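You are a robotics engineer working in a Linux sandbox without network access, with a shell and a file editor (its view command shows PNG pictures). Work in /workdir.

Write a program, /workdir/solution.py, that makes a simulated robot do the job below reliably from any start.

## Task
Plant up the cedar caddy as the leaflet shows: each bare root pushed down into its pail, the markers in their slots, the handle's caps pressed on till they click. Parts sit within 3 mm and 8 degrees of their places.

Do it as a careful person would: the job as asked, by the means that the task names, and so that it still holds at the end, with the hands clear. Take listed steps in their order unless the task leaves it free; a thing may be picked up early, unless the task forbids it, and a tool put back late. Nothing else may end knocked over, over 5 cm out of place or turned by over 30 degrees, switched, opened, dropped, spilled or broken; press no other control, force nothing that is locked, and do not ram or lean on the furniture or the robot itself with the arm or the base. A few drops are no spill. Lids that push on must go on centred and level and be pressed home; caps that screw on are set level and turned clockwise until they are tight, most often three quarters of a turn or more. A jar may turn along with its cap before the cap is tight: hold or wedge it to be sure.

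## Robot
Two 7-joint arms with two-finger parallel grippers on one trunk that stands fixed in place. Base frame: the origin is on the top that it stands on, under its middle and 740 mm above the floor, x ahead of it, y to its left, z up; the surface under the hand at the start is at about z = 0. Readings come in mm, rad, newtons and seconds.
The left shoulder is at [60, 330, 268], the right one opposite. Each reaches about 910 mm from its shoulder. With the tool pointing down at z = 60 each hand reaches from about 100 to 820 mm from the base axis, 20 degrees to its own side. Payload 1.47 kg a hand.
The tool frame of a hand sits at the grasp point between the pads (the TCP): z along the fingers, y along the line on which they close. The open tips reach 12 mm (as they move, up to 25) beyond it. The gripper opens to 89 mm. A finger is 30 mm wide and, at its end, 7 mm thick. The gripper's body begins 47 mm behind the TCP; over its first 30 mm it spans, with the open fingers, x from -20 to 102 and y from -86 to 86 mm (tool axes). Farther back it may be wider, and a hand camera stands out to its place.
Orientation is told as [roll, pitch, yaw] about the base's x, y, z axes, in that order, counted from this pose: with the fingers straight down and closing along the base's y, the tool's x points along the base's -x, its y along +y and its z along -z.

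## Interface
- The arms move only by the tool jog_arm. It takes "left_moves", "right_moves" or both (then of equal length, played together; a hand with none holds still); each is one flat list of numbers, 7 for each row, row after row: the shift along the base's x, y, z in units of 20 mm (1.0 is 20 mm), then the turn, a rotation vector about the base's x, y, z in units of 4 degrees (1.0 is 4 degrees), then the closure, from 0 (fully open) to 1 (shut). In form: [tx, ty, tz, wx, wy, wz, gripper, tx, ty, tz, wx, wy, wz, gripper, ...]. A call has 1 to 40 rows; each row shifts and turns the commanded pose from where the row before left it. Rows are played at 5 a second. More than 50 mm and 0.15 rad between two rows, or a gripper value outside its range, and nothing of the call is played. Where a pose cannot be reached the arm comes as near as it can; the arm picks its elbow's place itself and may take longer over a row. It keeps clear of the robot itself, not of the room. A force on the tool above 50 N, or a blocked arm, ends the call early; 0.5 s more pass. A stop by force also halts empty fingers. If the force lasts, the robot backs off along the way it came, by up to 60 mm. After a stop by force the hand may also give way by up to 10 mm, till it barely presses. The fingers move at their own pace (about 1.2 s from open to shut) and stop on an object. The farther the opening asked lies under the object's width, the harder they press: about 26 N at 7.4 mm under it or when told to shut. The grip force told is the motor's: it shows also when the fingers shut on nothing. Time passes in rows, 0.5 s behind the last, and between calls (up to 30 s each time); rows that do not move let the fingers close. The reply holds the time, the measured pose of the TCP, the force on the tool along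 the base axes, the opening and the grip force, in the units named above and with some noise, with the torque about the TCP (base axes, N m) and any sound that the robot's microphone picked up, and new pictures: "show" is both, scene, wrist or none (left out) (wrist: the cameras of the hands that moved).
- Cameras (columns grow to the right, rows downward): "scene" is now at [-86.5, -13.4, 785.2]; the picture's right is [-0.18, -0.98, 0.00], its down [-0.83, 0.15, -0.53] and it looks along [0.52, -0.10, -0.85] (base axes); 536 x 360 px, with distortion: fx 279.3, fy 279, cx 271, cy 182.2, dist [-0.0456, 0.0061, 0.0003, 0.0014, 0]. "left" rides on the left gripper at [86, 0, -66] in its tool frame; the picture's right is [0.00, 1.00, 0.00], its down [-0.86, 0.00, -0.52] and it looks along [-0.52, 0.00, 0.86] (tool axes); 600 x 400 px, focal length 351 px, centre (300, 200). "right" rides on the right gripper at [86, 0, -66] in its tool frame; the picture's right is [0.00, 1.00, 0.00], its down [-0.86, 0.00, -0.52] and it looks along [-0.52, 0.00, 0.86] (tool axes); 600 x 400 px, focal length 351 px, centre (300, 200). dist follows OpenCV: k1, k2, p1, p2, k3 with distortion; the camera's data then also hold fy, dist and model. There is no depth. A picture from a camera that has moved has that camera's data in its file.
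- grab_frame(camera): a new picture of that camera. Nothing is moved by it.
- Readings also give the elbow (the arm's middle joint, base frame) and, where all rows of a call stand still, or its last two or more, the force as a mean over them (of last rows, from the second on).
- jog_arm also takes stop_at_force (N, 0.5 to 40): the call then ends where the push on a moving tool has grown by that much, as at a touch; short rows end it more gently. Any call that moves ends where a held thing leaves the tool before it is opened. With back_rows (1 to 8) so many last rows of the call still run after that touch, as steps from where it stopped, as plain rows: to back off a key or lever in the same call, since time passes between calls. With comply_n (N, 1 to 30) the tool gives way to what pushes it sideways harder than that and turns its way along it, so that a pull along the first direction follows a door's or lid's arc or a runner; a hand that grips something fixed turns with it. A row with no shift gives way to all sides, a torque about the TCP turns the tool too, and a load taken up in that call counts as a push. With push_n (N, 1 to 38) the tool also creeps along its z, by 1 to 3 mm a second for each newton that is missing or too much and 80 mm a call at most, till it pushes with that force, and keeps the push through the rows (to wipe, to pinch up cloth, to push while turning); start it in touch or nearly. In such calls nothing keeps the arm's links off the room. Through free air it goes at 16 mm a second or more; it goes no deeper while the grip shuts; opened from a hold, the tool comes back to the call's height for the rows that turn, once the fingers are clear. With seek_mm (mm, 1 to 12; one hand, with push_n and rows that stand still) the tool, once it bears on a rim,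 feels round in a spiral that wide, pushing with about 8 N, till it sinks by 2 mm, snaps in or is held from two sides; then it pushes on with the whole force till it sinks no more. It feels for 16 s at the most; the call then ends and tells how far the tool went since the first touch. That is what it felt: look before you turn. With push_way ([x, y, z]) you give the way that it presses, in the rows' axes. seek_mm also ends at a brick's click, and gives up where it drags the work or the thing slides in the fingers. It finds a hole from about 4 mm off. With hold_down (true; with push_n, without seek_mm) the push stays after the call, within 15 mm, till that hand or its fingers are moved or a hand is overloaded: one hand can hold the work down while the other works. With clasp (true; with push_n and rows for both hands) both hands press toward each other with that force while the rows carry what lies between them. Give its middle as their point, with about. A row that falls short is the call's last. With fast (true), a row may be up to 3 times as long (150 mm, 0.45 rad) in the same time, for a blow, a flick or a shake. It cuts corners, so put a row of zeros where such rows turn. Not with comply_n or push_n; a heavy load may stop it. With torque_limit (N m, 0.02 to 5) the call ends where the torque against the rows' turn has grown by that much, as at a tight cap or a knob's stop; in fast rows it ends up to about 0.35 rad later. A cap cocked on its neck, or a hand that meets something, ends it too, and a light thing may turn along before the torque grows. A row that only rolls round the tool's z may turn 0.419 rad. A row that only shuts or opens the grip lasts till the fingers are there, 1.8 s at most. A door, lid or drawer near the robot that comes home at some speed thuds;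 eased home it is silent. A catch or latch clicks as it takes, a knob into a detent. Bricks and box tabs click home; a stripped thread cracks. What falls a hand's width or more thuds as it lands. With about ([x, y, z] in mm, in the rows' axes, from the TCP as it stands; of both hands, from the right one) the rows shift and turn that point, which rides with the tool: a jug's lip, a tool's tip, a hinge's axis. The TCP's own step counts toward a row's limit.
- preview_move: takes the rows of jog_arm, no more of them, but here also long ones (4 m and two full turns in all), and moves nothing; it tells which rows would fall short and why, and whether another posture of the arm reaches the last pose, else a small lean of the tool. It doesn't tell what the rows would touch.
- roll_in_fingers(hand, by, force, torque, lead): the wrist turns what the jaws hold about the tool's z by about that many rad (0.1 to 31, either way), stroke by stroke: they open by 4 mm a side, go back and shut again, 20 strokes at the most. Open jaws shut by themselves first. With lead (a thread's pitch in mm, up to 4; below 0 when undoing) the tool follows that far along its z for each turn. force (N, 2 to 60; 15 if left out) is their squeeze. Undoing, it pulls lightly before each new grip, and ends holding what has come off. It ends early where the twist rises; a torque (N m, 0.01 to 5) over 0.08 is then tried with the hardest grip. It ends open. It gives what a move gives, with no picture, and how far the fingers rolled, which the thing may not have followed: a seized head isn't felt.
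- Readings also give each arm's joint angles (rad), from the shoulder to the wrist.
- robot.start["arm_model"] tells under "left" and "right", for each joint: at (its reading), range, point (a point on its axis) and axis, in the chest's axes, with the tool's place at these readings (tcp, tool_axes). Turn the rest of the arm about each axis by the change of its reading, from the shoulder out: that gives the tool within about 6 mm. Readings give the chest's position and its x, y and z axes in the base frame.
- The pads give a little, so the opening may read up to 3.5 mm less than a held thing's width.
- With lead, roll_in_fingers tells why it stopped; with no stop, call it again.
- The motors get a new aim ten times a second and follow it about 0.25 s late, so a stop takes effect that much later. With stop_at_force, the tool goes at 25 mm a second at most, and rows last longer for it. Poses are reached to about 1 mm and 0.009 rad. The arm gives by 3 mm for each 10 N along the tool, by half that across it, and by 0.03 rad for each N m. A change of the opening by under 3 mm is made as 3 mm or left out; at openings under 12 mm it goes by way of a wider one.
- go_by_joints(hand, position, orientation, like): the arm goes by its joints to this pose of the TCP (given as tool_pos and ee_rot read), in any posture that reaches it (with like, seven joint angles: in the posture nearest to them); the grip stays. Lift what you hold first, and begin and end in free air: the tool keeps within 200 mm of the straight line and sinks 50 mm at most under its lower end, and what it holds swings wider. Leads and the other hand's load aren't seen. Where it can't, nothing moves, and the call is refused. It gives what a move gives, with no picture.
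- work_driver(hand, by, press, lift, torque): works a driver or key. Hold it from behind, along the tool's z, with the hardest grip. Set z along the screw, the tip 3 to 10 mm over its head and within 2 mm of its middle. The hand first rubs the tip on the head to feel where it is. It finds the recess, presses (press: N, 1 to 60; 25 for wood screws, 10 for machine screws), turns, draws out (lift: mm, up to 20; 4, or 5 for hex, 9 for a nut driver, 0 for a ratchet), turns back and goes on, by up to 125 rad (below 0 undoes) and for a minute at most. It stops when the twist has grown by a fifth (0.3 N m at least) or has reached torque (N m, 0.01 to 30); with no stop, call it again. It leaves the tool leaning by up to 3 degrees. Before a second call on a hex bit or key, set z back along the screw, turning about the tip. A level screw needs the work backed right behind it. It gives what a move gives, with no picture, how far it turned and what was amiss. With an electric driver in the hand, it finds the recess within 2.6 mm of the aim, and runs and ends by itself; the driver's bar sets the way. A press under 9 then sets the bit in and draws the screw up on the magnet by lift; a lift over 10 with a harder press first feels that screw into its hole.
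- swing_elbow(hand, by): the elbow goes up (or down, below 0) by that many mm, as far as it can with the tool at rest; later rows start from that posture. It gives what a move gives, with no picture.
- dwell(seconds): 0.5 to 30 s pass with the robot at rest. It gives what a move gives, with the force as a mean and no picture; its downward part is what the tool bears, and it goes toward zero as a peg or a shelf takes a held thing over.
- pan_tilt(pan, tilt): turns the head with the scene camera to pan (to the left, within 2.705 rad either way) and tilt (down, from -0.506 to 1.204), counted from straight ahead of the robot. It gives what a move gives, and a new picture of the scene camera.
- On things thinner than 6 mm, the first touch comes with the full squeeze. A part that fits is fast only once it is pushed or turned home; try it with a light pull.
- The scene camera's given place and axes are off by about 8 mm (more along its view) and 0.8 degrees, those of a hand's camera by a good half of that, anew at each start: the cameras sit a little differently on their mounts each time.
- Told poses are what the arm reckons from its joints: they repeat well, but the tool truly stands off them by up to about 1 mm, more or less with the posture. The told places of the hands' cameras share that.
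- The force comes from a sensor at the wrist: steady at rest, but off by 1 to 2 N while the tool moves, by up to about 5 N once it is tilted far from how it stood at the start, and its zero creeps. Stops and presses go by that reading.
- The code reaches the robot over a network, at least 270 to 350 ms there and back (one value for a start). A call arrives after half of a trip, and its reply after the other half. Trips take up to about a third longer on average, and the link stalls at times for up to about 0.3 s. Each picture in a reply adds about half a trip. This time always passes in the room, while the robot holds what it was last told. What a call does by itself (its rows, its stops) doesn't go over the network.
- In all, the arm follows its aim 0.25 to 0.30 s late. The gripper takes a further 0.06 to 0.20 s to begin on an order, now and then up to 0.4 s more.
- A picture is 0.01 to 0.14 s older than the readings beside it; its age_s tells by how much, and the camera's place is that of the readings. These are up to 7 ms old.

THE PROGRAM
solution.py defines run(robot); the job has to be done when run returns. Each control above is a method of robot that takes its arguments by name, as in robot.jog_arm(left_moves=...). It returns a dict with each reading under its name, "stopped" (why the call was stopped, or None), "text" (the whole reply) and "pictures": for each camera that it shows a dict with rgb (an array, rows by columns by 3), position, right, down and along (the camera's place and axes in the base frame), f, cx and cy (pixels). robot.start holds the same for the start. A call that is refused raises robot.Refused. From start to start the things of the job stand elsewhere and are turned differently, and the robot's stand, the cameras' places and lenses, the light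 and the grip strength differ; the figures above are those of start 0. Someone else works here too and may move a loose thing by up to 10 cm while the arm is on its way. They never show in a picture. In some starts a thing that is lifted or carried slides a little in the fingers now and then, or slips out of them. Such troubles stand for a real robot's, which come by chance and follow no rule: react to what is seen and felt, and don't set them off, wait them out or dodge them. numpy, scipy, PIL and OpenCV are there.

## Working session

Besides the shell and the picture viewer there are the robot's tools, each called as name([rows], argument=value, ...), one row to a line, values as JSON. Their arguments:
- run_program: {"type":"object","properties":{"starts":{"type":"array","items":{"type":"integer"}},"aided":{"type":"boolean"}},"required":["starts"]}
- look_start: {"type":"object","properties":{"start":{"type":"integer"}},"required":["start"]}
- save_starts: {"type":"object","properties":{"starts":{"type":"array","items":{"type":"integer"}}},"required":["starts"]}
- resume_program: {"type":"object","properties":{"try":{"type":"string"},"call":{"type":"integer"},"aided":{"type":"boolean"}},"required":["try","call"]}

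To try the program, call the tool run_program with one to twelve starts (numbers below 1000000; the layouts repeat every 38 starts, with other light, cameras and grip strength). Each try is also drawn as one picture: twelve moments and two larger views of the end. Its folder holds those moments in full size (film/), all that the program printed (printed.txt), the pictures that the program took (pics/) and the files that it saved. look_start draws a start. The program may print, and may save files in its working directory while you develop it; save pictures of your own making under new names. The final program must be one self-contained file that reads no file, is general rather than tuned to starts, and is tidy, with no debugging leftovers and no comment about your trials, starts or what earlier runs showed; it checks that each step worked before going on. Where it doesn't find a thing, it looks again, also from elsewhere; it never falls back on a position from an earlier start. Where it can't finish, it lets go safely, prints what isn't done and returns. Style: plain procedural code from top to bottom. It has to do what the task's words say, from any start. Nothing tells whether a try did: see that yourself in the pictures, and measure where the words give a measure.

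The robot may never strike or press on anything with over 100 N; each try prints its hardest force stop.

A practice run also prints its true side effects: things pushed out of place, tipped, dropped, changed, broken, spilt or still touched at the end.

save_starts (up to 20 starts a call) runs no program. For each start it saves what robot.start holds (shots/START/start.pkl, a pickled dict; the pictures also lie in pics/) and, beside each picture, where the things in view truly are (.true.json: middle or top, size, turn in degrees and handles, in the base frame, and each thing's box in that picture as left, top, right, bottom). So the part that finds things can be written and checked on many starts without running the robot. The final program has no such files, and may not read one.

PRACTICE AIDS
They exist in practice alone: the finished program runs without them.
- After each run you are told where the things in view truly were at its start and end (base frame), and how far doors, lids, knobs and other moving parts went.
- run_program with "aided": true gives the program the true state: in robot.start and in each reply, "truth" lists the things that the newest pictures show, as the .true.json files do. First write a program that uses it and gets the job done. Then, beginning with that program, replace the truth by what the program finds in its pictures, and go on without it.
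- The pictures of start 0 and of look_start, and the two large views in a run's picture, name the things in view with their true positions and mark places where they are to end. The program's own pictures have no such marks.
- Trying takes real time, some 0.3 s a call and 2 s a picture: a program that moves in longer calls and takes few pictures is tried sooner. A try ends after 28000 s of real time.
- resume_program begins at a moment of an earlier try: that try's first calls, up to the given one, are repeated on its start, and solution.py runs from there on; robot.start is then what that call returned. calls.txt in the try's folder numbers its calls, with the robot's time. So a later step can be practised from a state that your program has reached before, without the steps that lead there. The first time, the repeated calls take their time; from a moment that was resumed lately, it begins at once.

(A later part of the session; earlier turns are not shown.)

```bash
cd /workdir; cat src/d_find.py src/e_fit.py
```

```text
# ---------------------------------------------------------------- finding the loose parts

# Hue (degrees, from and to) and least strength of a colour, measured against the grey of the board.
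HUES = {"pale": (-122, -84, 0.24), "blue": (148, 195, 0.12), "red": (-24, 9, 0.42), "pink": (9, 55, 0.17),
        "cap": (-172, -122, 0.13), "soil": (-37, -10, 0.15), "collar": (-105, -62, 0.3),
        "green paint": (-140, -95, 0.17), "yellow paint": (-90, -66, 0.5), "blue paint": (105, 150, 0.22)}
MARKER_TINTS = {"green": (-0.13, -0.27), "yellow": (0.2, -0.75), "white": (0.05, 0.0), "blue": (-0.4, 0.32)}
PAIL_TINTS = {"green": (-0.12, -0.26), "yellow": (0.19, -0.68), "white": (0.05, 0.0), "blue": (-0.25, 0.28)}


def tint(rgb):
    return np.log((rgb[..., [0, 2]] + 4) / (rgb[..., [1]] + 4))


def learn_grey(hand, pics):
    points = on_caddy([[x, y, MAT_Z] for x in (-85, -75, 75, 85, 140) for y in range(-140, 100, 8)])
    seen = [sample(pic["rgb"], project(pic, points))[visible(pic, points)] for pic in pics]
    state["grey"][hand] = np.median(tint(np.concatenate(seen)), 0)


def tints(pic):
    if "tint" not in pic:
        pic["tint"] = (tint(cv2.GaussianBlur(pic["rgb"], (0, 0), 0.8)) - state["grey"][pic["hand"]]).astype(np.float32)
    return pic["tint"]


def coloured(pic, name):
    a, b = tints(pic).transpose(2, 0, 1)
    if name == "white paint":
        light, grey = pic["rgb"].mean(2), (np.hypot(a, b) < 0.13) & (pic["free"] > 0)
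        return (grey & (light > 1.4 * np.percentile(light[grey], 45) if grey.any() else False)).astype(np.float32)
    start, end, least = HUES[name]
    usable = (pic["free"] > 0) & (pic["rgb"][..., :2].min(2) < 240)
    return (((np.degrees(np.arctan2(b, a)) - start) % 360 < end - start) & (np.hypot(a, b) > least) & usable).astype(np.float32)


def in_work_area(point):
    """On the table near the board, but no print on the leaflet; on the caddy only in a thorough search."""
    x, y, _ = caddy_local(point)
    return point[0] > -10 and x < (176 if abs(y) < 215 else 300) and abs(y) < 600 and (state["thorough"] or not over_deck(point, 6))


def behind_others(pic, point, loose=True):
    """Whether the line of sight to a point passes through a pail, a marker or the other hand."""
    known = state["things"] * loose + state["placed"]
    others = [(thing["at"] - 16 * UP, 33) for thing in known if thing["kind"] == "pail"]
    others += [(thing["at"], 23) for thing in known if thing["kind"] in ("marker", "rosette") and thing["at"][2] > 56]
    way, others = unit(point - pic["at"]), others * (not state["thorough"])
    return any(np.linalg.norm(np.cross(middle - pic["at"], way)) < radius for middle, radius in others + [(pic["other"], 110)])


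def blobs(pic, name, z):
    """Patches of one colour: place at that height, area in square mm, pixel, and whether it is seen whole."""
    mask = cv2.morphologyEx(coloured(pic, name), cv2.MORPH_OPEN, np.ones((3, 3)))
    labels, count = ndimage.label(ndimage.binary_fill_holes(cv2.morphologyEx(mask, cv2.MORPH_CLOSE, np.ones((3, 3)))))
    inner = cv2.erode(pic["free"], np.ones((5, 5)), borderValue=0)
    at, axes, f = camera(pic)
    found = []
    for label in np.flatnonzero(np.bincount(labels.ravel())[1:] > 30) + 1:
        rows, columns = np.nonzero(labels == label)
        pixel = np.array([columns.mean(), rows.mean()])
        point = at_height(pic, pixel, z)
        depth = (point - at) @ axes[:, 2]
        area = len(rows) * (depth / f) ** 2 * depth / np.linalg.norm(point - at)
        found.append({"at": point, "area": area, "pixel": pixel, "whole": inner[rows, columns].all(), "mask": labels == label})
    return found


def ring(radius, axes=np.eye(3), count=48):
    angles = np.arange(count) * 2 * np.pi / count
    return radius * (np.cos(angles)[:, None] * axes[:, 0] + np.sin(angles)[:, None] * axes[:, 1])


def dark_spots(pic, z, radius, least):
    """Small round holes anywhere in the picture, as places at that height with their clearness."""
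    grid = plane_grid(at_height(pic, pic["middle"], z), 400, 1.0)
    pixels = project(pic, grid)
    flow = outflow(sample(pic["rgb"], pixels).mean(2), 1.0, 0.8, 0.05) * visible(pic, grid)
    score = cv2.filter2D(flow, -1, stencil((radius,), 1.0))
    peaks = (score > least) & (score == ndimage.maximum_filter(score, 9))
    return [(point, value) for point, value in zip(grid[peaks], score[peaks]) if in_work_area(point)]


def painted(pic, kind, z, least, most):
    """Patches in the colours of the pails or markers that are still wanted."""
    return [(colour, blob["at"]) for colour in still_wanted(kind, PAILS) for blob in blobs(pic, colour + " paint", z)
            if least < blob["area"] < most and in_work_area(blob["at"])
            and min(np.linalg.norm(blob["at"][:2] - shoulder) for shoulder in SHOULDER.values()) > 90]


def still_wanted(kind, colours):
    return [colour for colour in colours if not any(thing["kind"] == kind and thing["colour"] == colour for thing in state["placed"])]


def sight_pails(pic):
    """A standing pail shows a hole in a small round of soil, a lying one only its paint."""
    soil, found = coloured(pic, "soil"), [(at, 0.3) for _, at in painted(pic, "pail", 32.0, 1400, 3800)]
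    for hole, clear in dark_spots(pic, 48.0, 4.5, 0.35):
        centre, inner, outer = [project(pic, hole + np.concatenate([ring(radius, count=16) for radius in radii]))
                                for radii in ((1.5,), (9, 13, 17), (27, 32, 38))]
        share, earth = sample(soil, inner).mean(), sample(pic["rgb"], inner).mean(0)
        apart = np.percentile(np.linalg.norm(np.log((sample(pic["rgb"], outer) + 4) / (earth + 4)), axis=1), 25)
        if share > 0.5 and sample(pic["rgb"], centre).mean() < 0.75 * earth.mean() and apart > 0.3:
            found.append((hole, clear * share))
    return [{"kind": "pail", "colour": None, "at": at, "weight": weight} for at, weight in found]


def sight_rosettes(pic):
    return [{"kind": "rosette", "colour": colour, "at": blob["at"], "weight": min(blob["area"] / 600, 1.0)}
            for colour in ("pale", "blue", "red", "pink") for blob in blobs(pic, colour, 35.0)
            if 200 < blob["area"] < 1900 and in_work_area(blob["at"]) and not behind_others(pic, blob["at"])]


def sight_caps(pic):
    return [{"kind": "cap", "colour": "cap", "at": blob["at"], "weight": min(blob["area"] / 350, 1.0)}
            for blob in blobs(pic, "cap", 15.0)
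            if 130 < blob["area"] < 750 and in_work_area(blob["at"]) and not behind_others(pic, blob["at"])]


def sight_markers(pic):
    """The places in the rack, and markers that lie or stand about."""
    places = [(None, at) for at in on_caddy(RACK_PLACES) if visible(pic, at).all()]
    strays = [(colour, at) for z in (14.0, 60.0) for colour, at in painted(pic, "marker", z, 500, 1900) if not behind_others(pic, at, False)]
    return [{"kind": "marker", "colour": colour, "at": at, "weight": 0.6} for colour, at in places + strays]


def gather(pics, sight):
    """Merges what several pictures show into one list, the surest first."""
    groups = []
    for pic in pics:
        for seen in sight(pic):
            slant = np.linalg.norm(unit(seen["at"] - pic["at"])[:2])
            seen.update(weight=seen["weight"] * (1.2 - slant), thorough=state["thorough"])
            near = [group for group in groups if group[0]["colour"] == seen["colour"]
                    and np.linalg.norm(group[0]["at"] - seen["at"]) < (20 if seen["kind"] == "cap" else 42)]
            if near:
                near[0].append(seen)
            else:
                groups.append([seen])
    merged = [dict(group[0], weight=sum(seen["weight"] for seen in group), axis=UP,
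                   at=np.average([seen["at"] for seen in group], 0, [seen["weight"] ** 2 for seen in group])) for group in groups]
    return sorted(merged, key=lambda thing: -thing["weight"])


def sight_bar(pics):
    """Two holes 300 mm apart with a pale batten between them."""
    holes = [(point, clear, pic) for pic in pics for point, clear in dark_spots(pic, 22.0, 4.5, 0.75)]
    best = (0.3, None)
    for i, (a, clear_a, pic_a) in enumerate(holes):
        for b, clear_b, pic_b in holes[:i]:
            if abs(np.linalg.norm(a - b) - 300) < 22:
                score = min(clear_a, clear_b, batten(pic_a, a, b), batten(pic_b, b, a)) + 0.2 * (clear_a + clear_b)
                if score > best[0] and min(batten(pic_a, a, b), batten(pic_b, b, a)) > 0.25:
                    best = score, {"kind": "bar", "colour": "bar", "at": (a + b) / 2, "axis": UP, "ends": np.array([a, b]), "weight": score}
    return best[1]


def batten(pic, hole, toward):
    """How clearly a pale strip as wide as the bar runs from a hole toward a point."""
    way = unit(toward - hole)
    side = np.cross(UP, way)
    points = hole + np.arange(10, 130, 3.0)[:, None, None] * way + np.arange(-25, 25.1, 1.0)[:, None] * side
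    seen = visible(pic, points).all(1)
    if seen.sum() < 8:
        return 0.0
    pixels = project(pic, points[seen])
    a, b = sample(tints(pic), pixels)[:, 21:30].mean(1).T
    wooden = np.mean((b < -0.01) & (a > -0.08) & (a < 0.3))
    light = np.log(sample(pic["rgb"], pixels).mean(2) + 4)
    steps = np.tanh((light[:, 3:] - light[:, :-3]) / 0.15).mean(0)
    return wooden * min(steps[2:18].max(), -steps[-18:-2].min()) * np.exp(-light[:, 21:30].std(1).mean() / 0.15)


# ---------------------------------------------------------------- fitting the parts' shapes

# A turned shape has a profile of (height, radius), a flat one a clockwise polygon (x, y; upright: x, z) and a thickness.
# Circles are (x, height, radius, the side they are seen from).
PAIL = {"profile": [(-42.5, 0), (-42.5, 21.7), (7.5, 27.0), (7.5, 0)], "circles": [(0, 0, 4.6, 1)]}
CAP = {"profile": [(-11, 0), (-11, 11), (5, 11), (8, 9.6), (10, 6.5), (11, 0)], "circles": [(0, -11, 4.1, -1)]}
ROOT = {"profile": [(0, 0), (0, 2.6), (3, 3.2), (11, 3.1), (14, 2.4), (20, 2.4), (20.01, 6.2), (23, 5.7), (25, 4.6)], "circles": []}
PEG = {"profile": [(-27, 0), (-27, 4), (-1, 4), (0, 3.2), (0, 0)], "circles": [(0, 0, 3.2, 1)]}
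MARKER = {"polygon": [(-20, 12), (20, 12), (20, -12), (6, -12), (6, -45), (3, -50), (-3, -50), (-6, -45), (-6, -12), (-20, -12)],
          "thick": 3, "upright": True, "circles": []}
FINGERTIP = {"polygon": [(-15.5, 0), (15.5, 0), (15.5, -14), (-15.5, -14)], "thick": 7, "upright": True, "circles": []}
BAR = {"polygon": [(-312, 11), (12, 11), (12, -11), (-312, -11)], "thick": 14, "circles": [(x, 7, 4.5, 1) for x in (-300, 0)]}
BAR_ON_PEG = {"polygon": [(-70, 11), (12, 11), (12, -11), (-70, -11)], "thick": 14, "profile": [(7, 4), (18, 4), (19, 3.2), (19, 0)],
              "circles": [(0, 19, 3.2, 1)]}
CROWN = 37.2


def edges(pic):
    """How clearly an edge runs across each pixel, as xx, xy and yy parts: sharp, and spread out."""
    if "edges" not in pic:
        smooth, mean = cv2.GaussianBlur(pic["rgb"], (0, 0), 0.7), cv2.GaussianBlur(pic["rgb"], (0, 0), 1.5) + 12
        mix = np.float32([[0.33, 1.5, 0], [0.33, -1.5, -1.5], [0.33, 0, 1.5]])
        dy, dx = [(slope / mean) @ mix for slope in np.gradient(smooth, axis=(0, 1))]
        parts = np.stack([(dx * dx).sum(2), (dx * dy).sum(2), (dy * dy).sum(2)], 2)
        parts *= (pic["free"] / (cv2.GaussianBlur(parts[..., 0] + parts[..., 2], (0, 0), 2.0) + 0.04 ** 2))[..., None]
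        pic["edges"] = parts, cv2.GaussianBlur(parts, (0, 0), 1.8)
    return pic["edges"]


def outline(pic, shape, at, axes):
    """Short pieces of the shape's outline that this picture shows: their middles in its own axes, and their runs in pixels."""
    eye, around = (pic["at"] - at) @ axes, ring(1.0, count=40)
    lines = [(x, 0, z) + radius * around[np.arange(41) % 40] for x, z, radius, side in shape["circles"] if side * unit(eye - (x, 0, z))[2] > 0.15]
    corners, order = np.array(shape.get("polygon", []), float), [0, 2, 1] if "upright" in shape else [0, 1, 2]
    for a, b in zip(corners, np.roll(corners, -1, 0)):
        top = np.copysign(shape["thick"] / 2, eye[order[2]])
        for z in (top, -top) if (a[1] - b[1], b[0] - a[0]) @ (eye[order[:2]] - a) > 0 else (top,):
            lines.append(np.linspace((*a, z), (*b, z), 2 + int(np.linalg.norm(b - a) / 3))[:, order])
    ends = [np.stack([line[:-1], line[1:]], 1) for line in lines]
    if "profile" in shape:
        corners = np.array(shape["profile"], float)
        profile = np.concatenate([np.linspace(a, b, 1 + int(abs(b[0] - a[0]) / 2.5), False) for a, b in zip(corners, corners[1:])] + [corners[-1:]])
        nodes = profile[:, :1, None] * UP + profile[:, 1:, None] * around
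        beside = np.roll(nodes, -1, 1)
        front = (np.cross(beside[1:] - nodes[:-1], nodes[1:] - beside[:-1]) * (eye - nodes[1:])).sum(2) > 0
        ends += [np.stack([nodes[:-1], nodes[1:]], 2)[front != np.roll(front, 1, 1)], np.stack([nodes, beside], 2)[1:-1][front[1:] != front[:-1]]]
    ends = np.concatenate(ends)
    shown = visible(pic, at + ends.mean(1) @ axes.T) | (np.arange(len(ends)) == 0)
    return ends[shown].mean(1), np.diff(project(pic, at + ends[shown] @ axes.T), axis=1)[:, 0]


def match(pic, shape, at, axes, places, turned, spread=0):
    """For many poses near one pose: the outline's length that lies on edges, and its whole length in view."""
    points, runs = outline(pic, shape, at, axes)
    pixels = project(pic, places[:, None] + points @ turned.transpose(0, 2, 1))
    xx, xy, yy = sample(edges(pic)[spread], pixels, cv2.BORDER_CONSTANT).transpose(2, 0, 1)
    across = xx * runs[:, 1] ** 2 - 2 * xy * runs[:, 0] * runs[:, 1] + yy * runs[:, 0] ** 2
    return np.sqrt(np.maximum(across, 0)).sum(1) / 1.4, np.linalg.norm(runs, axis=1).sum() + 5


def climb(score, start, spread, rounds=12, count=200):
    """A random search that narrows round its best tries; score(mean, tries, round) rates them all at once."""
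    random, mean, cover = np.random.default_rng(1), np.array(start, float), np.diag(np.square(spread))
    for turn in range(rounds):
        tries = np.vstack([mean, random.multivariate_normal(mean, cover, count)])
        values = score(mean, tries, turn)
        best = tries[np.argsort(-values)[:count // 10]]
        cover = 0.3 * cover + 0.7 * (best - (mean + best.mean(0)) / 2).T @ (best - (mean + best.mean(0)) / 2) / len(best)
        mean = best.mean(0)
    return mean, values.max()


def tilted(axes, tilts):
    """These axes, turned about themselves by rotation vectors in degrees."""
    return axes @ rotation(np.radians(tilts))


def fit_pose(pics, shape, at, axes, spread_mm, spread_deg, rounds=12, count=200):
    """Place and axes at which a shape's outline best lies on the edges of all pictures, and how well."""
    def score(mean, tries, turn):
        found = [match(pic, shape, mean[:3], tilted(axes, mean[3:]), tries[:, :3], tilted(axes, tries[:, 3:]), turn < 3) for pic in pics]
        return sum(on_edges for on_edges, _ in found) / sum(length for _, length in found)

    best, value = climb(score, [*at, 0, 0, 0], [*(spread_mm * np.ones(3)), *(spread_deg * np.ones(3))], rounds, count)
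    return best[:3], tilted(axes, best[3:]), value


def fit_shape(pics, shape, at, axis, spread_mm, spread_deg, rounds=12, count=200):
    """The same for a turned shape, which has only one axis that matters."""
    at, axes, value = fit_pose(pics, shape, at, swing(UP, axis), spread_mm, np.array([spread_deg, spread_deg, 0]), rounds, count)
    return at, axes[:, 2], value


def direction(azimuth, tilt):
    azimuth, tilt = np.radians([azimuth, tilt])
    return np.array([np.cos(azimuth) * np.sin(tilt), np.sin(azimuth) * np.sin(tilt), np.cos(tilt)])


def nearest_blobs(pics, colour, at, least):
    """In each picture the patch of this colour that lies nearest to a place, and the middle that they agree on."""
    seen = []
    for pic in pics:
        near = [blob for blob in blobs(pic, colour, at[2]) if blob["area"] > least and np.linalg.norm(blob["at"] - at) < 32]
        if near:
            seen.append((pic, max(near, key=lambda blob: blob["area"])))
    if len(seen) < 2:
        return seen, None
    middle, miss = triangulate([pic for pic, _ in seen], [blob["pixel"] for _, blob in seen])
    return seen, middle if miss < 7 else None


def pail_tint(pics, hole, axis):
    """The colour of those parts of the inner and outer wall that face a camera and are not overexposed."""
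    outward, values = ring(1.0, swing(UP, axis)), []
    for pic in pics:
        facing_camera = outward @ unit(pic["at"] - hole)
        points = np.concatenate([(hole + 4 * axis + 25.6 * outward)[facing_camera < -0.2], hole + 7.5 * axis + 26.2 * outward,
                                 (hole - 6 * axis + 25.5 * outward)[facing_camera > 0.3]])
        pixels = project(pic, points)
        values += list(sample(tints(pic), pixels)[visible(pic, points)[:len(points)] & (sample(pic["rgb"], pixels)[:, :2].min(1) < 235)])
    return np.median(values, 0) if len(values) > 10 else np.zeros(2)


def fit_pail(pics, at):
    """The mouth of the hole in the soil, the pail's axis and its colour."""
    fits = [fit_shape(pics, PAIL, at * (1, 1, 0) + z * UP, UP, 3, 7) for z in ((58.5, 72, 85) if over_deck(at) else (43, 51))]
    if max(fit[2] for fit in fits) < 0.7:
        middle = at * (1, 1, 0) + (ground(at) + 24.5) * UP
        axes = [direction(azimuth, tilt) for azimuth in range(0, 360, 30) for tilt in ((84, 45, 125) if over_deck(at, 25) else (84,))]
        rough = sorted((fit_shape(pics, PAIL, middle + 17.5 * axis, axis, 4, 8, 7, 100) for axis in axes), key=lambda fit: -fit[2])
        fits += [fit_shape(pics, PAIL, hole, axis, 2, 5) for hole, axis, _ in rough[:3]] + [fit_shape(pics, PAIL, middle - 17 * UP, -UP, 4, 4)]
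    hole, axis, clear = fit_shape(pics, PAIL, *max(fits, key=lambda fit: fit[2])[:2], 1, 5)
    seen = pail_tint(pics, hole, axis)
    colour = min(PAIL_TINTS, key=lambda name: np.linalg.norm(seen - PAIL_TINTS[name]))
    return {"kind": "pail", "colour": colour, "at": hole, "axis": axis, "clear": clear} if clear > 0.55 else None


def fit_cap(pics, at):
    """The cap's middle and its axis, from the bore to the dome."""
    seen, middle = nearest_blobs(pics, "cap", at, 100)
    if middle is None:
        return None
    pics = [pic for pic, _ in seen]
    axes = [UP] + [direction(azimuth, tilt) for azimuth in range(0, 360, 30) for tilt in (35, 90, 125)] + [-UP]
    rough = sorted((fit_shape(pics, CAP, middle, axis, 1, 5, 4, 60) for axis in axes), key=lambda fit: -fit[2])
    fits = [fit_shape(pics, CAP, place, axis, 1, 6) for place, axis, _ in rough[:4]] + [fit_shape(pics, CAP, middle, UP, 1.5, 0.01)]
    middle, axis, clear = max(fits, key=lambda fit: fit[2] + 0.03 * (fit[1][2] > 0.9999))
    return {"kind": "cap", "colour": "cap", "at": middle, "axis": axis, "clear": clear} if clear > 0.55 else None


def upright_axes(axis, across):
    """Axes with z along a part's axis and y as near as may be to a line across it."""
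    x = unit(np.cross(across, axis))
    return np.array([x, np.cross(axis, x), axis]).T


def fit_marker(pics, at):
    """The middle of the head, the marker's axes, and its colour beside the print."""
    at, axes, clear = fit_pose(pics, MARKER, at, upright_axes(UP, caddy_axes()[:, 0]), 2, 2)
    face = at + np.array([(x, 0, z) for x in (-17, -13, 13, 17) for z in (0, 3, 6, 9)]) @ axes.T
    seen = np.median(np.concatenate([sample(tints(pic), project(pic, face)) for pic in pics]), 0)
    colour = min(MARKER_TINTS, key=lambda name: np.linalg.norm(seen - MARKER_TINTS[name]))
    DEBUG("left", " marker fit", caddy_local(at), axes[:, 2], clear, seen)
    return {"kind": "marker", "colour": colour, "at": at, "axis": axes[:, 2], "axes": axes, "clear": clear} if clear > 0.6 else None


def repainted(pic, white):
    """The same view with only a pale shape on a dark ground."""
    plain = {name: pic[name] for name in ("hand", "free", "at", "axes", "f", "middle")}
    return dict(plain, rgb=np.repeat(100 + 100 * white[..., None], 3, 2).astype(np.float32))


def fit_fallen_marker(pics, at, colour):
    """The same for a marker that is out of the rack: first by the patch of its paint, then by its edges."""
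    areas = sorted([0, 0] + [blob["area"] for _, blob in nearest_blobs(pics, colour + " paint", at, 350)[0]])
    seen, middle = nearest_blobs(pics, colour + " paint", at, max(0.7 * areas[-2], 350))
    if middle is None:
        return None
    shapes, pics = [repainted(pic, blob["mask"]) for pic, blob in seen], [pic for pic, _ in seen]
    starts = [upright_axes(direction(azimuth, tilt), UP) for azimuth in range(0, 360, 20) for tilt in (90, 60, 115, 25)]
    starts += [upright_axes(UP, direction(azimuth, 90)) for azimuth in range(0, 180, 20)]
    rough = sorted((fit_pose(shapes, MARKER, middle + 9 * axes[:, 2], axes, 2, np.array([8, 6, 20]), 5, 80) for axes in starts), key=lambda fit: -fit[2])
    fits = [fit_pose(shapes, MARKER, at, axes, 1.5, np.array([5, 4, 12])) for at, axes, _ in rough[:5]]
    at, axes, clear = max((fit_pose(pics, MARKER, at, axes, 1, 3) for at, axes, _ in sorted(fits, key=lambda fit: -fit[2])[:3]), key=lambda fit: fit[2])
    axes = upright_axes(axes[:, 2], axes[:, 1] * np.sign(axes[2, 1]))
    DEBUG("left", " fallen marker", at, axes[:, 2], axes[:, 1], [fit[2] for fit in fits], clear)
    return {"kind": "marker", "colour": colour, "at": at, "axis": axes[:, 2], "axes": axes, "clear": clear} if clear > 0.55 else None


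def masked(pic, colour):
    if colour not in pic:
        pic[colour] = cv2.GaussianBlur(coloured(pic, colour), (0, 0), 1.0)
    return pic[colour]


def rosette_match(pic, colour, middle, axes, middles, turned, spread):
    """Rates poses of a rosette: root and collar by their edges, the collar by its colour, the crown as a flat bowl."""
    def share(name, points):
        return sample(masked(pic, name), project(pic, middles[:, None] + points @ turned.transpose(0, 2, 1))).mean(1)

    on_edges, length = match(pic, ROOT, middle - CROWN * axes[:, 2], axes, middles - CROWN * turned[:, :, 2], turned, spread)
    hidden = share(colour, np.linspace(2 - CROWN, 16 - CROWN, 6)[:, None] * UP)
    inside = share(colour, np.concatenate([ring(14, count=12), ring(7, count=6) - 7 * UP, ring(5, count=4) + 4 * UP]))
    outside = share(colour, np.concatenate([ring(15, count=10) - 13 * UP, ring(14, count=10) + 11 * UP]))
    return on_edges / length * (1 - hidden) + 0.25 * share("collar", (22 - CROWN) * UP + ring(3.5, count=8)) + inside - outside


def fit_root(pics, colour, middle, axis, spread_mm, penalty, rounds=12, count=200):
    """The middle of the crown and the axis from root to crown; penalty(middles, axes) keeps them within reason."""
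    axes = swing(UP, axis)

    def score(mean, tries, turn):
        turned, now = tilted(axes, tries[:, 3:]), tilted(axes, mean[3:])
        values = [rosette_match(pic, colour, mean[:3], now, tries[:, :3], turned, turn < 3) for pic in pics]
        return np.mean(values, 0) - penalty(tries[:, :3], turned[:, :, 2])

    best, value = climb(score, [*middle, 0, 0, 0], [spread_mm] * 3 + [8, 8, 0], rounds, count)
    return best[:3], tilted(axes, best[3:])[:, 2], value


def fit_rosette(pics, at, colour):
    """The middle of the crown, the axis from the root to there, and points of the crown at its widest."""
    seen, centre = nearest_blobs(pics, colour, at, 200)
    if centre is None or not 5 < centre[2] < 115:
        return None
    pics = [pic for pic, _ in seen]

    def anyhow(middles, axes):
        return (np.linalg.norm(middles - centre - 1.5 * axes, axis=1) / 9) ** 2 + ((middles - CROWN * axes)[:, 2].clip(None, 0) / 6) ** 2

    def lying(middles, axes):
        tips = middles - CROWN * axes
        under = np.array([ground((tips + far * axes) * (1, 1, 0) + centre[2] * UP) for far in (0, 9)])
        return anyhow(middles, axes) + ((tips[:, 2] - np.clip(tips[:, 2], under[0] + 1.5, under.max(0) + 4.5)) / 6) ** 2

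    def best_fit(axes, penalty):
        rough = sorted((fit_root(pics, colour, centre + 1.5 * axis, axis, 1.2, penalty, 4, 80) for axis in axes), key=lambda fit: -fit[2])
        return max((fit_root(pics, colour, *fit[:2], 1.2, penalty) for fit in rough[:3]), key=lambda fit: fit[2])

    in_stand = np.linalg.norm(on_caddy(STAND_HOLES) + 17 * UP - centre, axis=1).min() < 6
    in_pail = np.linalg.norm((on_caddy([(PAIL_X, y, 86) for y in PLACES_Y]) - centre) * (1, 1, 0.5), axis=1).min() < 8
    middle, axis, clear, height = centre, UP, 1.0, centre[2] - ground(centre)
    if abs(height - CROWN) > 6 or over_deck(centre):
        best = best_fit([direction(azimuth, 69) for azimuth in range(0, 360, 20)], lying)
        if best[2] < 1.1 and 3 < height < 10:
            best = centre + (8.5 - height) * UP, -UP, 1.0
        elif best[2] < 1.1 and not in_stand:
            free = best_fit([direction(azimuth, tilt) for azimuth in range(0, 360, 30) for tilt in (45, 85, 125)], anyhow)
            best = free if free[2] > 1.15 else (*best[:2], 0.0) if over_deck(centre) else best
        DEBUG("right", " lying?", best, in_stand, in_pail)
        if not (in_stand or in_pail) or best[2] > 1.2:
            middle, axis, clear = best
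    tip = middle - CROWN * axis
    disc = np.concatenate([plane_grid(tip + h * axis, 27, 0.5, swing(UP, axis)).reshape(-1, 3) for h in (CROWN - 1, CROWN + 1, CROWN + 3)])
    disc = disc[np.linalg.norm(np.cross(disc - tip, axis), axis=1) < (27 if axis[2] > 0.9 else 23)]
    shares = [sample(blob["mask"].astype(np.float32), project(pic, disc[None]))[0] for pic, blob in seen]
    leaves = disc[np.min(shares, 0) > 0.5]
    if clear < 0.85 or len(leaves) < 500:
        return None
    return {"kind": "rosette", "colour": colour, "at": middle, "axis": axis, "clear": clear, "leaves": leaves}
```

```bash
cd /workdir; cat src/f_plan.py src/g_look.py
```

```text
# ---------------------------------------------------------------- keeping the hand clear

# Fixed things in the caddy's frame: middle x, y, half length, half width, rounding, top.
BOARD = (0, 0, 165, 400, 0, MAT_Z - 4)
WALL_X = 308.0
ASIDE = 45.0
STAND = (10, -267.5, 85, 82.5, 0, 36)
FIXTURES = ([BOARD, STAND, (0, 0, 50, 158, 0, DECK_Z - 3), (110, 238.5, 12, 133.5, 0, 22)]
            + [column for side in (-1, 1) for column in (
                (0, 152 * side, 50, 6, 0, 48), (10, 150 * side, 14, 8, 0, 132), (10, 150 * side, 0, 0, 5, 159),
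                (46, 154 * side, 13, 13, 0, 16), (-46, 154 * side, 13, 13, 0, 16), (-115, 90 * side, 20, 5, 0, 16))])


def box(x, y, z, step):
    """Points on the faces of a box, given by its three spans."""
    ticks = [np.linspace(a, b, 2 + int(abs(b - a) / step)) for a, b in (x, y, z)]
    points = np.stack(np.meshgrid(*ticks, indexing="ij"), -1).reshape(-1, 3)
    return points[np.any([np.isin(points[:, i], span) for i, span in enumerate((x, y, z))], 0)]


def hand_points(gap):
    """Points on the outside of the hand, in the tool's axes."""
    tip, half = tip_reach(gap), gap / 2
    knuckle = np.linspace([0, half + 13, tip - 41], [0, 52.4 + 0.38 * gap, -31 - 0.35 * gap], 7)
    finger = np.concatenate([box((-16, 16), (half, half + 7), (tip - 42, tip), 8), box((-9, 9), (half + 7, half + 13), (tip - 42, tip - 8), 9)]
                            + [knuckle + (x, 0, -up) for x in (-14, 0, 14) for up in (0, 14)])
    bracket = np.linspace([76, 0, -80], [36, 0, -108], 6)
    return np.concatenate([finger, finger * (1, -1, 1), box((-22, 22), (-52, 52), (-60, -45), 11), box((-30, 30), (-52, 52), (-80, -62), 11),
                           box((-38, 38), (-52, 52), (-180, -85), 14), box((-57, -34), (-16, 16), (-117, -81), 8),
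                           box((76, 108), (-14, 14), (-96, -60), 9), bracket + (0, 12, 0), bracket - (0, 12, 0)])


def grip_points(grip):
    shut = hand_points(grip["shut"])
    return np.concatenate([hand_points(grip["open"]), shut[shut[:, 2] > 10]])


def columns_of(thing):
    """A loose or placed part as upright columns: middle x, y, half length, half width, rounding, top, turn."""
    at, axis = thing["at"], thing["axis"]
    if thing["kind"] == "bar":
        way = thing["ends"][1] - thing["ends"][0]
        rough = 0 if "clear" in thing else 1
        return [(*thing["ends"].mean(0)[:2], 162, 12 + 3 * rough, 0, thing["ends"][:, 2].max() + 10 * rough, np.arctan2(way[1], way[0]))]
    if thing["kind"] == "marker" and axis[2] < 0.95:
        return [(*(at + h * axis)[:2], 0, 0, radius, (at + h * axis)[2] + 3, 0) for h, radius in ((0, 23), (-25, 8), (-42, 8))]
    if thing["kind"] == "marker":
        return [(*at[:2], 2, 20, 0, at[2] + 12, state["caddy"][2])]
    rough = 0 if "clear" in thing else 4
    if thing["kind"] == "pail":
        return [(*(at + h * axis)[:2], 0, 0, radius + rough, (at + h * axis)[2] + radius * np.linalg.norm(axis[:2]), 0)
                for h, radius in ((7.5, 27.5), (-40, 22))]
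    if thing["kind"] == "rosette":
        return [(*at[:2], 0, 0, 22 + rough, at[2] + 10 + 12 * np.linalg.norm(axis[:2]) + 2 * rough, 0),
                (*(at - 28 * axis)[:2], 0, 0, 10, (at - 28 * axis)[2] + 7, 0)]
    return [(*at[:2], 0, 0, 12 + rough, at[2] + 12 + rough, 0)]


def obstacles(near, without=None, within=190):
    """The columns round a place, but for those of one part."""
    columns = [(*on_caddy((x, y, 0))[:2], *rest, state["caddy"][2]) for x, y, *rest in FIXTURES]
    columns += [(*shoulder, 0, 0, radius, top, 0) for shoulder in SHOULDER.values() for radius, top in ((63, 15), (48, 400))]
    columns += [(*MAST, 0, 0, radius, top, 0) for radius, top in ((55, 45), (32, 400))]
    for thing in state["things"] + state["placed"]:
        if without is None or thing["kind"] != without["kind"] or np.linalg.norm(thing["at"] - without["at"]) > 20:
            columns += columns_of(thing)
    columns = np.array(columns, np.float32)
    return columns[distances(np.float32([[near[0], near[1], 0]]), columns)[0] < within]


def distances(points, columns):
    x, y, half_x, half_y, rounding, top, turn = columns.T
    dx, dy = points[:, :1] - x, points[:, 1:2] - y
    u, v = np.abs(dx * np.cos(turn) + dy * np.sin(turn)) - half_x, np.abs(dy * np.cos(turn) - dx * np.sin(turn)) - half_y
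    aside, above = np.hypot(np.maximum(u, 0), np.maximum(v, 0)) + np.minimum(np.maximum(u, v), 0) - rounding, points[:, 2:] - top
    return np.hypot(np.maximum(aside, 0), np.maximum(above, 0)) + np.minimum(np.maximum(aside, above), 0)


def clearance(points, columns):
    """The least distance to the columns, the table and the leaflet; the surfaces that parts rest on count as 4 mm lower."""
    x, y, z = caddy_local(points).T
    leaflet = np.max([0.584 * z - 0.812 * (x - 173), np.abs(y) - 214, z - 272], 0)
    low = points[z < max(190, z.min() + 1)].astype(np.float32)
    return float(min(distances(low, columns).min(), z.min() + 4, leaflet.min()))


def tool_poses(hand, grip, at, axis, columns, turns=range(0, 360, 10), way=None, closing=None):
    """The poses at which a grip has its part at this place and axis, with their costs, the best first.

    A grip gives the part's point and axis in the tool's axes, and the openings before and after closing.
    Turns about the axis count from the given line of closing, or else from the pose that leans least.
    """
    base = swing(FINGERS_DOWN @ grip["axis"], axis) @ FINGERS_DOWN
    now, wanted = np.cross(axis, (base[:, 2], -UP) if closing is None else (base[:, 1], closing))
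    if min(np.linalg.norm(now), np.linalg.norm(wanted)) > 0.02:
        base = rotation(np.arctan2(np.cross(now, wanted) @ axis, now @ wanted) * axis) @ base
    points = grip_points(grip)
    options = []
    for turn in turns:
        R = rotation(np.radians(turn) * axis) @ base
        p = at - R @ grip["point"]
        wrist, slant = np.degrees(polar(hand, p, R)[3]), angle(R[:, 2], -UP)
        back = -R[:, 2] if way is None else way
        spans = [stretch(hand, p + far * back, R) for far in (0, 62)]
        if 12 < wrist < 348 and slant < 56 and caddy_local(p + 62 * back - 360 * R[:, 2])[0] < WALL_X and max(spans) < LONGEST:
            room = clearance(p + points @ R.T, columns)
            if room > 1.5:
                room = min(room, *(clearance(p + far * back + points @ R.T, columns) for far in (20, 45)))
            cost = 40 / max(min(room, 14), 0.1) + slant / 20 + (abs(wrist - 180) / 130) ** 2
            cost += max(165 - min(spans), 0) / 3 + max(max(spans) - 590, 0) / 10
            cost += 25 * sum(np.linalg.norm(p - q) < 6 and np.linalg.norm(rotvec(R @ Q.T)) < 0.2 for q, Q in state["failed"])
            if room > 1.5:
                options.append({"p": p, "R": R, "room": room, "cost": cost + grip["cost"], "grip": grip, "back": back})
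    return sorted(options, key=lambda option: option["cost"])


def first_reachable(hand, options, tries=12, alike=1000):
    """The cheapest of the options that the arm can go to; those like a failed one are passed over."""
    failed = []
    for option in sorted(options, key=lambda option: option["cost"]):
        p, R = option["p"], option["R"]
        if len(failed) < tries and all(np.linalg.norm(rotvec(R @ Q.T)) > 0.3 or np.linalg.norm(p - q) > alike for q, Q in failed):
            if reachable(hand, [(p + 60 * option["back"], R), (p, R)]):
                return option
            failed.append((p, R))
    return None


def leaning_grip(lean, depth, shut, wide, beyond=0.0, across=0.0, cost=0.0):
    """The pads meet the part at this depth behind the tips and this far across them; its point lies beyond, on its axis."""
    axis = rotation([0, np.radians(lean), 0]) @ -UP
    return {"axis": axis, "point": np.array([across, 0, tip_reach(shut) - depth]) - beyond * axis, "shut": shut, "open": wide,
            "lean": lean, "cost": cost}


def cheapest(options):
    return min((option["cost"] for option in options), default=np.inf)


def paired(picks, places):
    """The ways to take a part, each with the cost of the best way to its place in that grip, or else of setting it aside."""
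    return [dict(pick, cost=pick["cost"] + min(cheapest(places), ASIDE)) for pick in picks]


def plan_shove(hand, thing):
    """Straight pushes with the shut fingertips that take a part away from what hems it in."""
    own, columns, floor = np.float32(columns_of(thing)), obstacles(thing["at"], thing, 260), float(ground(thing["at"]))
    if thing["kind"] == "marker" and thing["axis"][2] >= 0.95:
        own[:, 2:5] = 0, 0, 20
    walls, middle = columns[columns[:, 5] > floor + 2], np.average(own[:, :2], 0, own[:, 4] ** 2)

    def room(by):
        spots = np.c_[own[:, :2] + by[:2], np.zeros(len(own))]
        return min((distances(spots, walls).min(1) - own[:, 4]).min(), 185 - caddy_local(spots)[:, 0].max())

    pushes = [(min(room(far * way), 45) - far / 10, far, way) for way in ring(1.0, count=24) for far in (30, 50, 70)
              if all(room(on * way) > min(room(0 * way), 0) - 1.5 for on in range(10, far + 1, 10))]
    grips = [dict(leaning_grip(0, 0, 0, 0, cost=np.hypot(*lean) / 8), axis=rotation(np.radians([*lean, 0])) @ -UP)
             for lean in ((0, 0), (0, 20), (0, -20), (20, 0), (-20, 0), (0, 40), (0, -40))]
    options, points, tried = [], hand_points(0), []
    for gain, far, way in sorted(pushes, key=lambda push: -push[0]):
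        if len(options) > 150 or sum(way @ known > 0.999 for known in tried) > 1:
            continue
        tried.append(way)
        aside = np.abs(np.cross(np.c_[own[:, :2] - middle, 0 * own[:, 4]], way)[:, 2])
        behind = ((middle - own[:, :2]) @ way[:2] + own[:, 4])[(aside < own[:, 4] + 4) & (own[:, 5] > own[0, 5] - 12)].max()
        for gap, under in ((11, 24), (19, 24), (11, 14), (19, 14)):
            tip = np.array([*(middle - (behind + gap) * way[:2]), max(own[:, 5].max() - under, floor - 1)])
            for grip in grips:
                for option in tool_poses(hand, grip, tip, UP, np.vstack([columns, own]), range(0, 360, 45), UP, way):
                    p, R, by = option["p"], option["R"], (far + gap - 5) * way
                    if stretch(hand, p + by, R) < LONGEST and min(clearance(p + k * by + points @ R.T, columns) for k in (0.33, 0.67, 1)) > 1.5:
                        options.append(dict(option, by=by, cost=option["cost"] / 2 - gain + (24 - under) / 3 + gap / 4))
    return options


# ---------------------------------------------------------------- looking round

class GiveUp(Exception):
    pass


def survey_places(hand, again):
    """Camera places (x, y, z, yaw, pitch) from which a hand sees its half of the table."""
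    side = 1 if hand == "left" else -1
    x, y, _ = state["caddy"]
    if again:
        return [(x + 150, y + 400 * side, 360, 180 + 20 * side, 20), (x + 170, y + 150 * side, 380, 180, 28),
                (x - 20, y + 440 * side, 360, 180, 20), (330, 480 * side, 380, 180 + 25 * side, 0), (310, 200 * side, 370, 180 - 30 * side, 5),
                (280, -30 * side, 370, 180, 5)]
    return [(x + 90, y + 370 * side, 400, 180, 25), (x + 120, y + 170 * side, 400, 180, 25),
            (400, 420 * side, 390, 180, 0), (330, 90 * side, 390, 180 - 25 * side, 10)]


def note_things(pics):
    """Lists the loose parts that the pictures show; of each kind only as many as are still wanted, the surest."""
    def wanted(kind, count):
        return count - sum(thing["kind"] == kind for thing in state["placed"])

    state["things"] = [thing for thing in state["things"] if thing["kind"] == "marker"]
    missing = wanted("marker", 4) - len(state["things"])
    sightings = {kind: lambda pic, sight=sight: [seen for seen in sight(pic) if not ruled_out(seen)]
                 for kind, sight in SIGHT.items()}
    state["things"] += [thing for thing in gather(pics, sightings["marker"]) if thing["colour"]][:missing] if missing > 0 else []
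    state["things"] += gather(pics, sightings["pail"])[:wanted("pail", 4)]
    rosettes = gather(pics, sightings["rosette"])
    for colour in ROSETTES:
        if not any(thing["colour"] == colour and thing["kind"] == "rosette" for thing in state["placed"]):
            state["things"] += [thing for thing in rosettes if thing["colour"] == colour][:1]
    state["things"] += gather(pics, sightings["cap"])[:wanted("cap", 2)]
    bar = sight_bar(pics) if wanted("bar", 1) else None
    state["things"] += [bar] if bar else []


def ruled_out(seen):
    """Whether a sighting is of a part that is in its place, or at a place where a close look showed none."""
    placed = [(thing["kind"], thing["at"]) for thing in state["placed"] if seen["colour"] in (None, thing["colour"]) or thing["kind"] == "cap"]
    return any(seen["kind"] == kind and np.linalg.norm(seen["at"][:2] - at[:2]) < 20 for kind, at in state["not_there"] + placed)


def survey(again=False):
    pics = []
    for hand in sorted(HANDS, key=lambda hand: abs(pose(hand)[0][1])):
        park(other(hand))
        pics += [view_from(hand, place, yaw, pitch) for *place, yaw, pitch in survey_places(hand, again)]
    state.update(views=pics + (state["views"] if again else []), untouched=True)
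    note_things(state["views"])


def calibration_views(hand):
    """Pictures of the caddy from all round."""
    pics, middle = [], on_caddy((0, 0, DECK_Z))
    bearing = np.degrees(polar(hand, middle, FINGERS_DOWN)[0])
    for wrist, pitch, height, along, across in ((180, 22, 360, 0.15, 0), (270, 22, 270, 0.15, 0), (320, 10, 290, 0.35, 0.1),
                                                (90, 22, 270, 0.15, 0), (40, 10, 290, 0.35, -0.1)):
        place = middle + height * (UP + facing(bearing + wrist)[:, :2] @ (along, across))
        pics.append(view_from(hand, place, bearing + wrist, pitch))
    return pics + [view_from(hand, middle + (40, aside, 270), 180, 22) for aside in (110, -110)]


def find_caddy():
    """Finds the caddy and fits both hand cameras' mountings on it; keeps their pictures of the table."""
    state["views"] = []
    for hand in ("right", "left"):
        park(other(hand))
        for attempt, place in enumerate(((400, -60, 480), (430, -220, 470), (430, 120, 470), (520, -60, 480))):
            if attempt or state["caddy"] is None:
                state["fix"][hand] = np.zeros(7)
                state["caddy"] = search_caddy(view_from(hand, place, 200 if hand == "right" else 160, 25))
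            if state["caddy"] is not None:
                pics = calibration_views(hand)
                if calibrate(hand, pics):
                    break
        else:
            raise GiveUp("the caddy was not found")
        learn_grey(hand, pics)
        state["views"] += pics[:1] + pics[-2:] + [view_from(hand, place, yaw, pitch) for *place, yaw, pitch in survey_places(hand, False)]


def close_view(hand, target, further, aside):
    """A picture of a place from the far side, from where the hand stays off the robot's own body."""
    y = target[1] + 290 * aside
    least = max([x + np.sqrt(max(radius ** 2 - (y - middle) ** 2, 0)) for x, middle, radius in ((60, 330, 225), (60, -330, 225), (0, 0, 185))])
    x = min(max(target[0] + 15, least + 80) + further, state["caddy"][0] + 310)
    return view_from(hand, (x, y, 305), 180, np.clip(26 - np.degrees(np.arctan2(x - target[0], 290)), -8, 18))


def look_closely(hand, thing):
    """Measures a loose part from three sides; follows it if it has been moved. None if it is not there."""
    at, kind = thing["at"], thing["kind"]
    state["thorough"] = thing.get("thorough", False)
    for _ in range(3):
        places = ((110, 0.35), (150, 0), (110, -0.35)) if kind == "marker" else ((0, 0.4), (100, 0), (0, -0.4))
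        places += ((0, 0.3), (0, -0.3)) * (kind == "marker" and thing["colour"] is not None)
        pics = [close_view(hand, at, further, aside) for further, aside in places]
        seen = [found for found in gather(pics, SIGHT[kind]) if np.linalg.norm(found["at"] - at) < 130 and found["weight"] > 0.4
                and found["colour"] in (None, thing["colour"]) and not is_another(found, thing)]
        for found in sorted(seen, key=lambda found: np.linalg.norm(found["at"] - at) - 200 * (found["colour"] is None))[:5]:
            fit = FIT[kind](pics, found)
            if fit and (kind != "marker" or thing["colour"] in (None, fit["colour"])):
                break
        else:
            return None
        thing.update(fit)
        if np.linalg.norm(fit["at"][:2] - at[:2]) < 45:
            add_neighbours(pics, thing)
            return thing
        at = fit["at"]
    return None


def is_another(seen, thing):
    return any(known is not thing and known["kind"] == seen["kind"] and np.linalg.norm(known["at"][:2] - seen["at"][:2]) < 20
               and (seen["colour"] in (None, known["colour"]) or not known["colour"]) for known in state["things"] + state["placed"])


def add_neighbours(pics, thing, within=110):
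    """Measures the listed parts that stand near this one, so that the hand can pass them closely."""
    for near in state["things"]:
        if near is not thing and near["kind"] in ("pail", "rosette", "cap") and np.linalg.norm(near["at"] - thing["at"]) < within:
            fit = FIT[near["kind"]](pics, near)
            if fit and np.linalg.norm(fit["at"][:2] - near["at"][:2]) < 20:
                near.update(fit)


def next_thing(kind, colour=None):
    """A loose part of this kind from the list; where there is none, the table and then the caddy are looked over again."""
    for look in range(5):
        for thing in state["things"]:
            if thing["kind"] == kind and colour in (None, thing["colour"]):
                return thing
        state["thorough"] = look > 0
        if look == 3:
            state["not_there"] = []
        if look == 2 or not state["untouched"]:
            survey(again=look == 2)
        else:
            note_things(state["views"])
    raise GiveUp(f"no more {colour + ' ' if colour else ''}{kind} was found")


def forget(thing, missed=False):
    """Takes a part off the list; a place where one was only thought to be is not tried again."""
    state["things"] = [known for known in state["things"] if known is not thing]
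    if missed and "clear" not in thing:
        state["not_there"].append((thing["kind"], thing["at"]))


def choose_grip(thing, plan):
    """Measures a part and plans its grip, with the handier hand unless the other does much better. No grip if it is gone or hemmed in."""
    distance = {hand: np.linalg.norm(thing["at"][:2] - SHOULDER[hand]) for hand in HANDS}
    usual = {"pail": "left", "marker": "left", "rosette": "right"}.get(thing["kind"])
    first = min(HANDS, key=lambda hand: distance[hand] - 250 * (hand == usual and distance[hand] < 620))
    for hand in (first, other(first)):
        park(other(hand))
        if not (measure_bar if thing["kind"] == "bar" else look_closely)(hand, thing) and hand == first:
            forget(thing, True)
            DEBUG(hand, "not there", thing["kind"], thing["at"])
            return hand, None
        options = plan(hand, thing)
        yields = hand == first and "hemmed in" not in thing and cheapest(options) > 35 and cheapest(plan(other(hand), thing)) < cheapest(options) - 15
        pick = None if yields else first_reachable(hand, options, 20, 25 if thing["kind"] == "bar" else 1000)
        DEBUG(hand, thing["kind"], thing["colour"], thing["at"], thing["axis"], thing["clear"], len(options),
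              pick and (pick["room"], pick["cost"], pick["grip"]["lean"], pick["grip"]["shut"], pick["grip"]["open"]))
        if pick:
            state["picks"][hand] = pick
            return hand, pick
        if not yields and not plan(other(hand), thing):
            break
    thing["hemmed in"] = thing.get("hemmed in", 0) + 1
    if thing["hemmed in"] > 8:
        raise GiveUp(f"there is no room to take a {thing['kind']}")
    if thing["hemmed in"] > 1 and thing["kind"] != "bar":
        shove(hand, thing) or shove(other(hand), thing)
    forget(thing)
    state["things"].append(thing)
    return hand, None


def shove(hand, thing):
    """Slides a hemmed-in part into more room with the shut fingertips; False if this hand cannot."""
    park(other(hand))
    option = first_reachable(hand, plan_shove(hand, thing), 16, 15)
    DEBUG(hand, "shove", option and (option["p"], option["by"], option["R"][:, 2], option["room"], option["cost"]))
    if not option:
        return False
    p, R = option["p"], option["R"]
    state["failed"].append((p, R))
    state["untouched"] = False
    set_gap(hand, 0, still=0)
    if travel(hand, p + 62 * UP, R):
        error = settle(hand, p + 45 * UP, R, tolerance=1.0)
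        touched = not lower(hand, state["aim"][hand][0] + error - 45 * UP, R, 2.5)
        DEBUG(hand, " shove down", pose(hand)[0] - p)
        if pose(hand)[0][2] < p[2] + 4:
            shift(hand, 1.0 * touched * UP, still=2)
            lower(hand, state["aim"][hand][0] + option["by"], R, 4)
            thing["at"] = thing["at"] + 0.8 * (pose(hand)[0] - p) * (1, 1, 0)
            DEBUG(hand, " shoved", pose(hand)[0] - p)
            shift(hand, -3 * unit(option["by"]))
        shift(hand, 70 * UP, step=12)
    return True


def still_there(hand, thing):
    """A last look before the fingers go down."""
    pic = take_picture(hand)
    if thing["kind"] == "rosette":
        leaves = thing["leaves"][::7]
        DEBUG(hand, "there", sample(masked(pic, thing["colour"]), project(pic, leaves))[visible(pic, leaves)].mean())
        return (sample(masked(pic, thing["colour"]), project(pic, leaves)) > 0.4).sum() >= 0.7 * visible(pic, leaves).sum()
    shape = {"pail": PAIL, "cap": CAP, "bar": BAR, "marker": MARKER}[thing["kind"]]
    place, _, clear = fit_pose([pic], shape, thing["at"], thing["axes"] if "axes" in thing else swing(UP, thing["axis"]), 1, 0.2, 6, 80)
    DEBUG(hand, "there", clear, place - thing["at"])
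    return clear > 0.4 and np.linalg.norm(np.cross(place - thing["at"], unit(place - pic["at"]))) < 3.5


def reach_for(hand, option, thing, limit=6):
    """Brings the open fingers round a part; False if it has been moved or something is in the way."""
    p, R, back = option["p"], option["R"], option["back"]
    state["untouched"] = False
    set_gap(hand, option["grip"]["open"], still=0)
    if not travel(hand, p + 62 * back, R) or not play(hand, [(p + 50 * back, R), (p + 45 * back, R)], still=2):
        state["failed"] += [(p, R)] * 4
        return False
    error = p + 45 * back - pose(hand)[0]
    if still_there(hand, thing):
        if lower(hand, p + error, R, limit) or np.linalg.norm(pose(hand)[0] - p) < 3.5:
            return True
        state["failed"].append((p, R))
    DEBUG(hand, "not reached", pose(hand)[0] - p)
    play(hand, [(p + 62 * back, R)])
    return False


SIGHT = {"pail": sight_pails, "rosette": sight_rosettes, "cap": sight_caps, "marker": sight_markers}
FIT = {"pail": lambda pics, seen: fit_pail(pics, seen["at"]), "cap": lambda pics, seen: fit_cap(pics, seen["at"]),
       "rosette": lambda pics, seen: fit_rosette(pics, seen["at"], seen["colour"]),
       "marker": lambda pics, seen: fit_fallen_marker(pics, seen["at"], seen["colour"]) if seen["colour"] else fit_marker(pics, seen["at"])}


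def look_round():
    find_caddy()
    state["things"] = [{"kind": "marker", "colour": None, "at": on_caddy(place), "axis": UP} for place in RACK_PLACES]
    note_things(state["views"])
    if len(state["things"]) < 15:
        survey(again=True)
    DEBUG("left", state["caddy"], [(t["kind"][:3], t["colour"], t["at"][:2].round(), t.get("weight", 0)) for t in state["things"][4:]])
```

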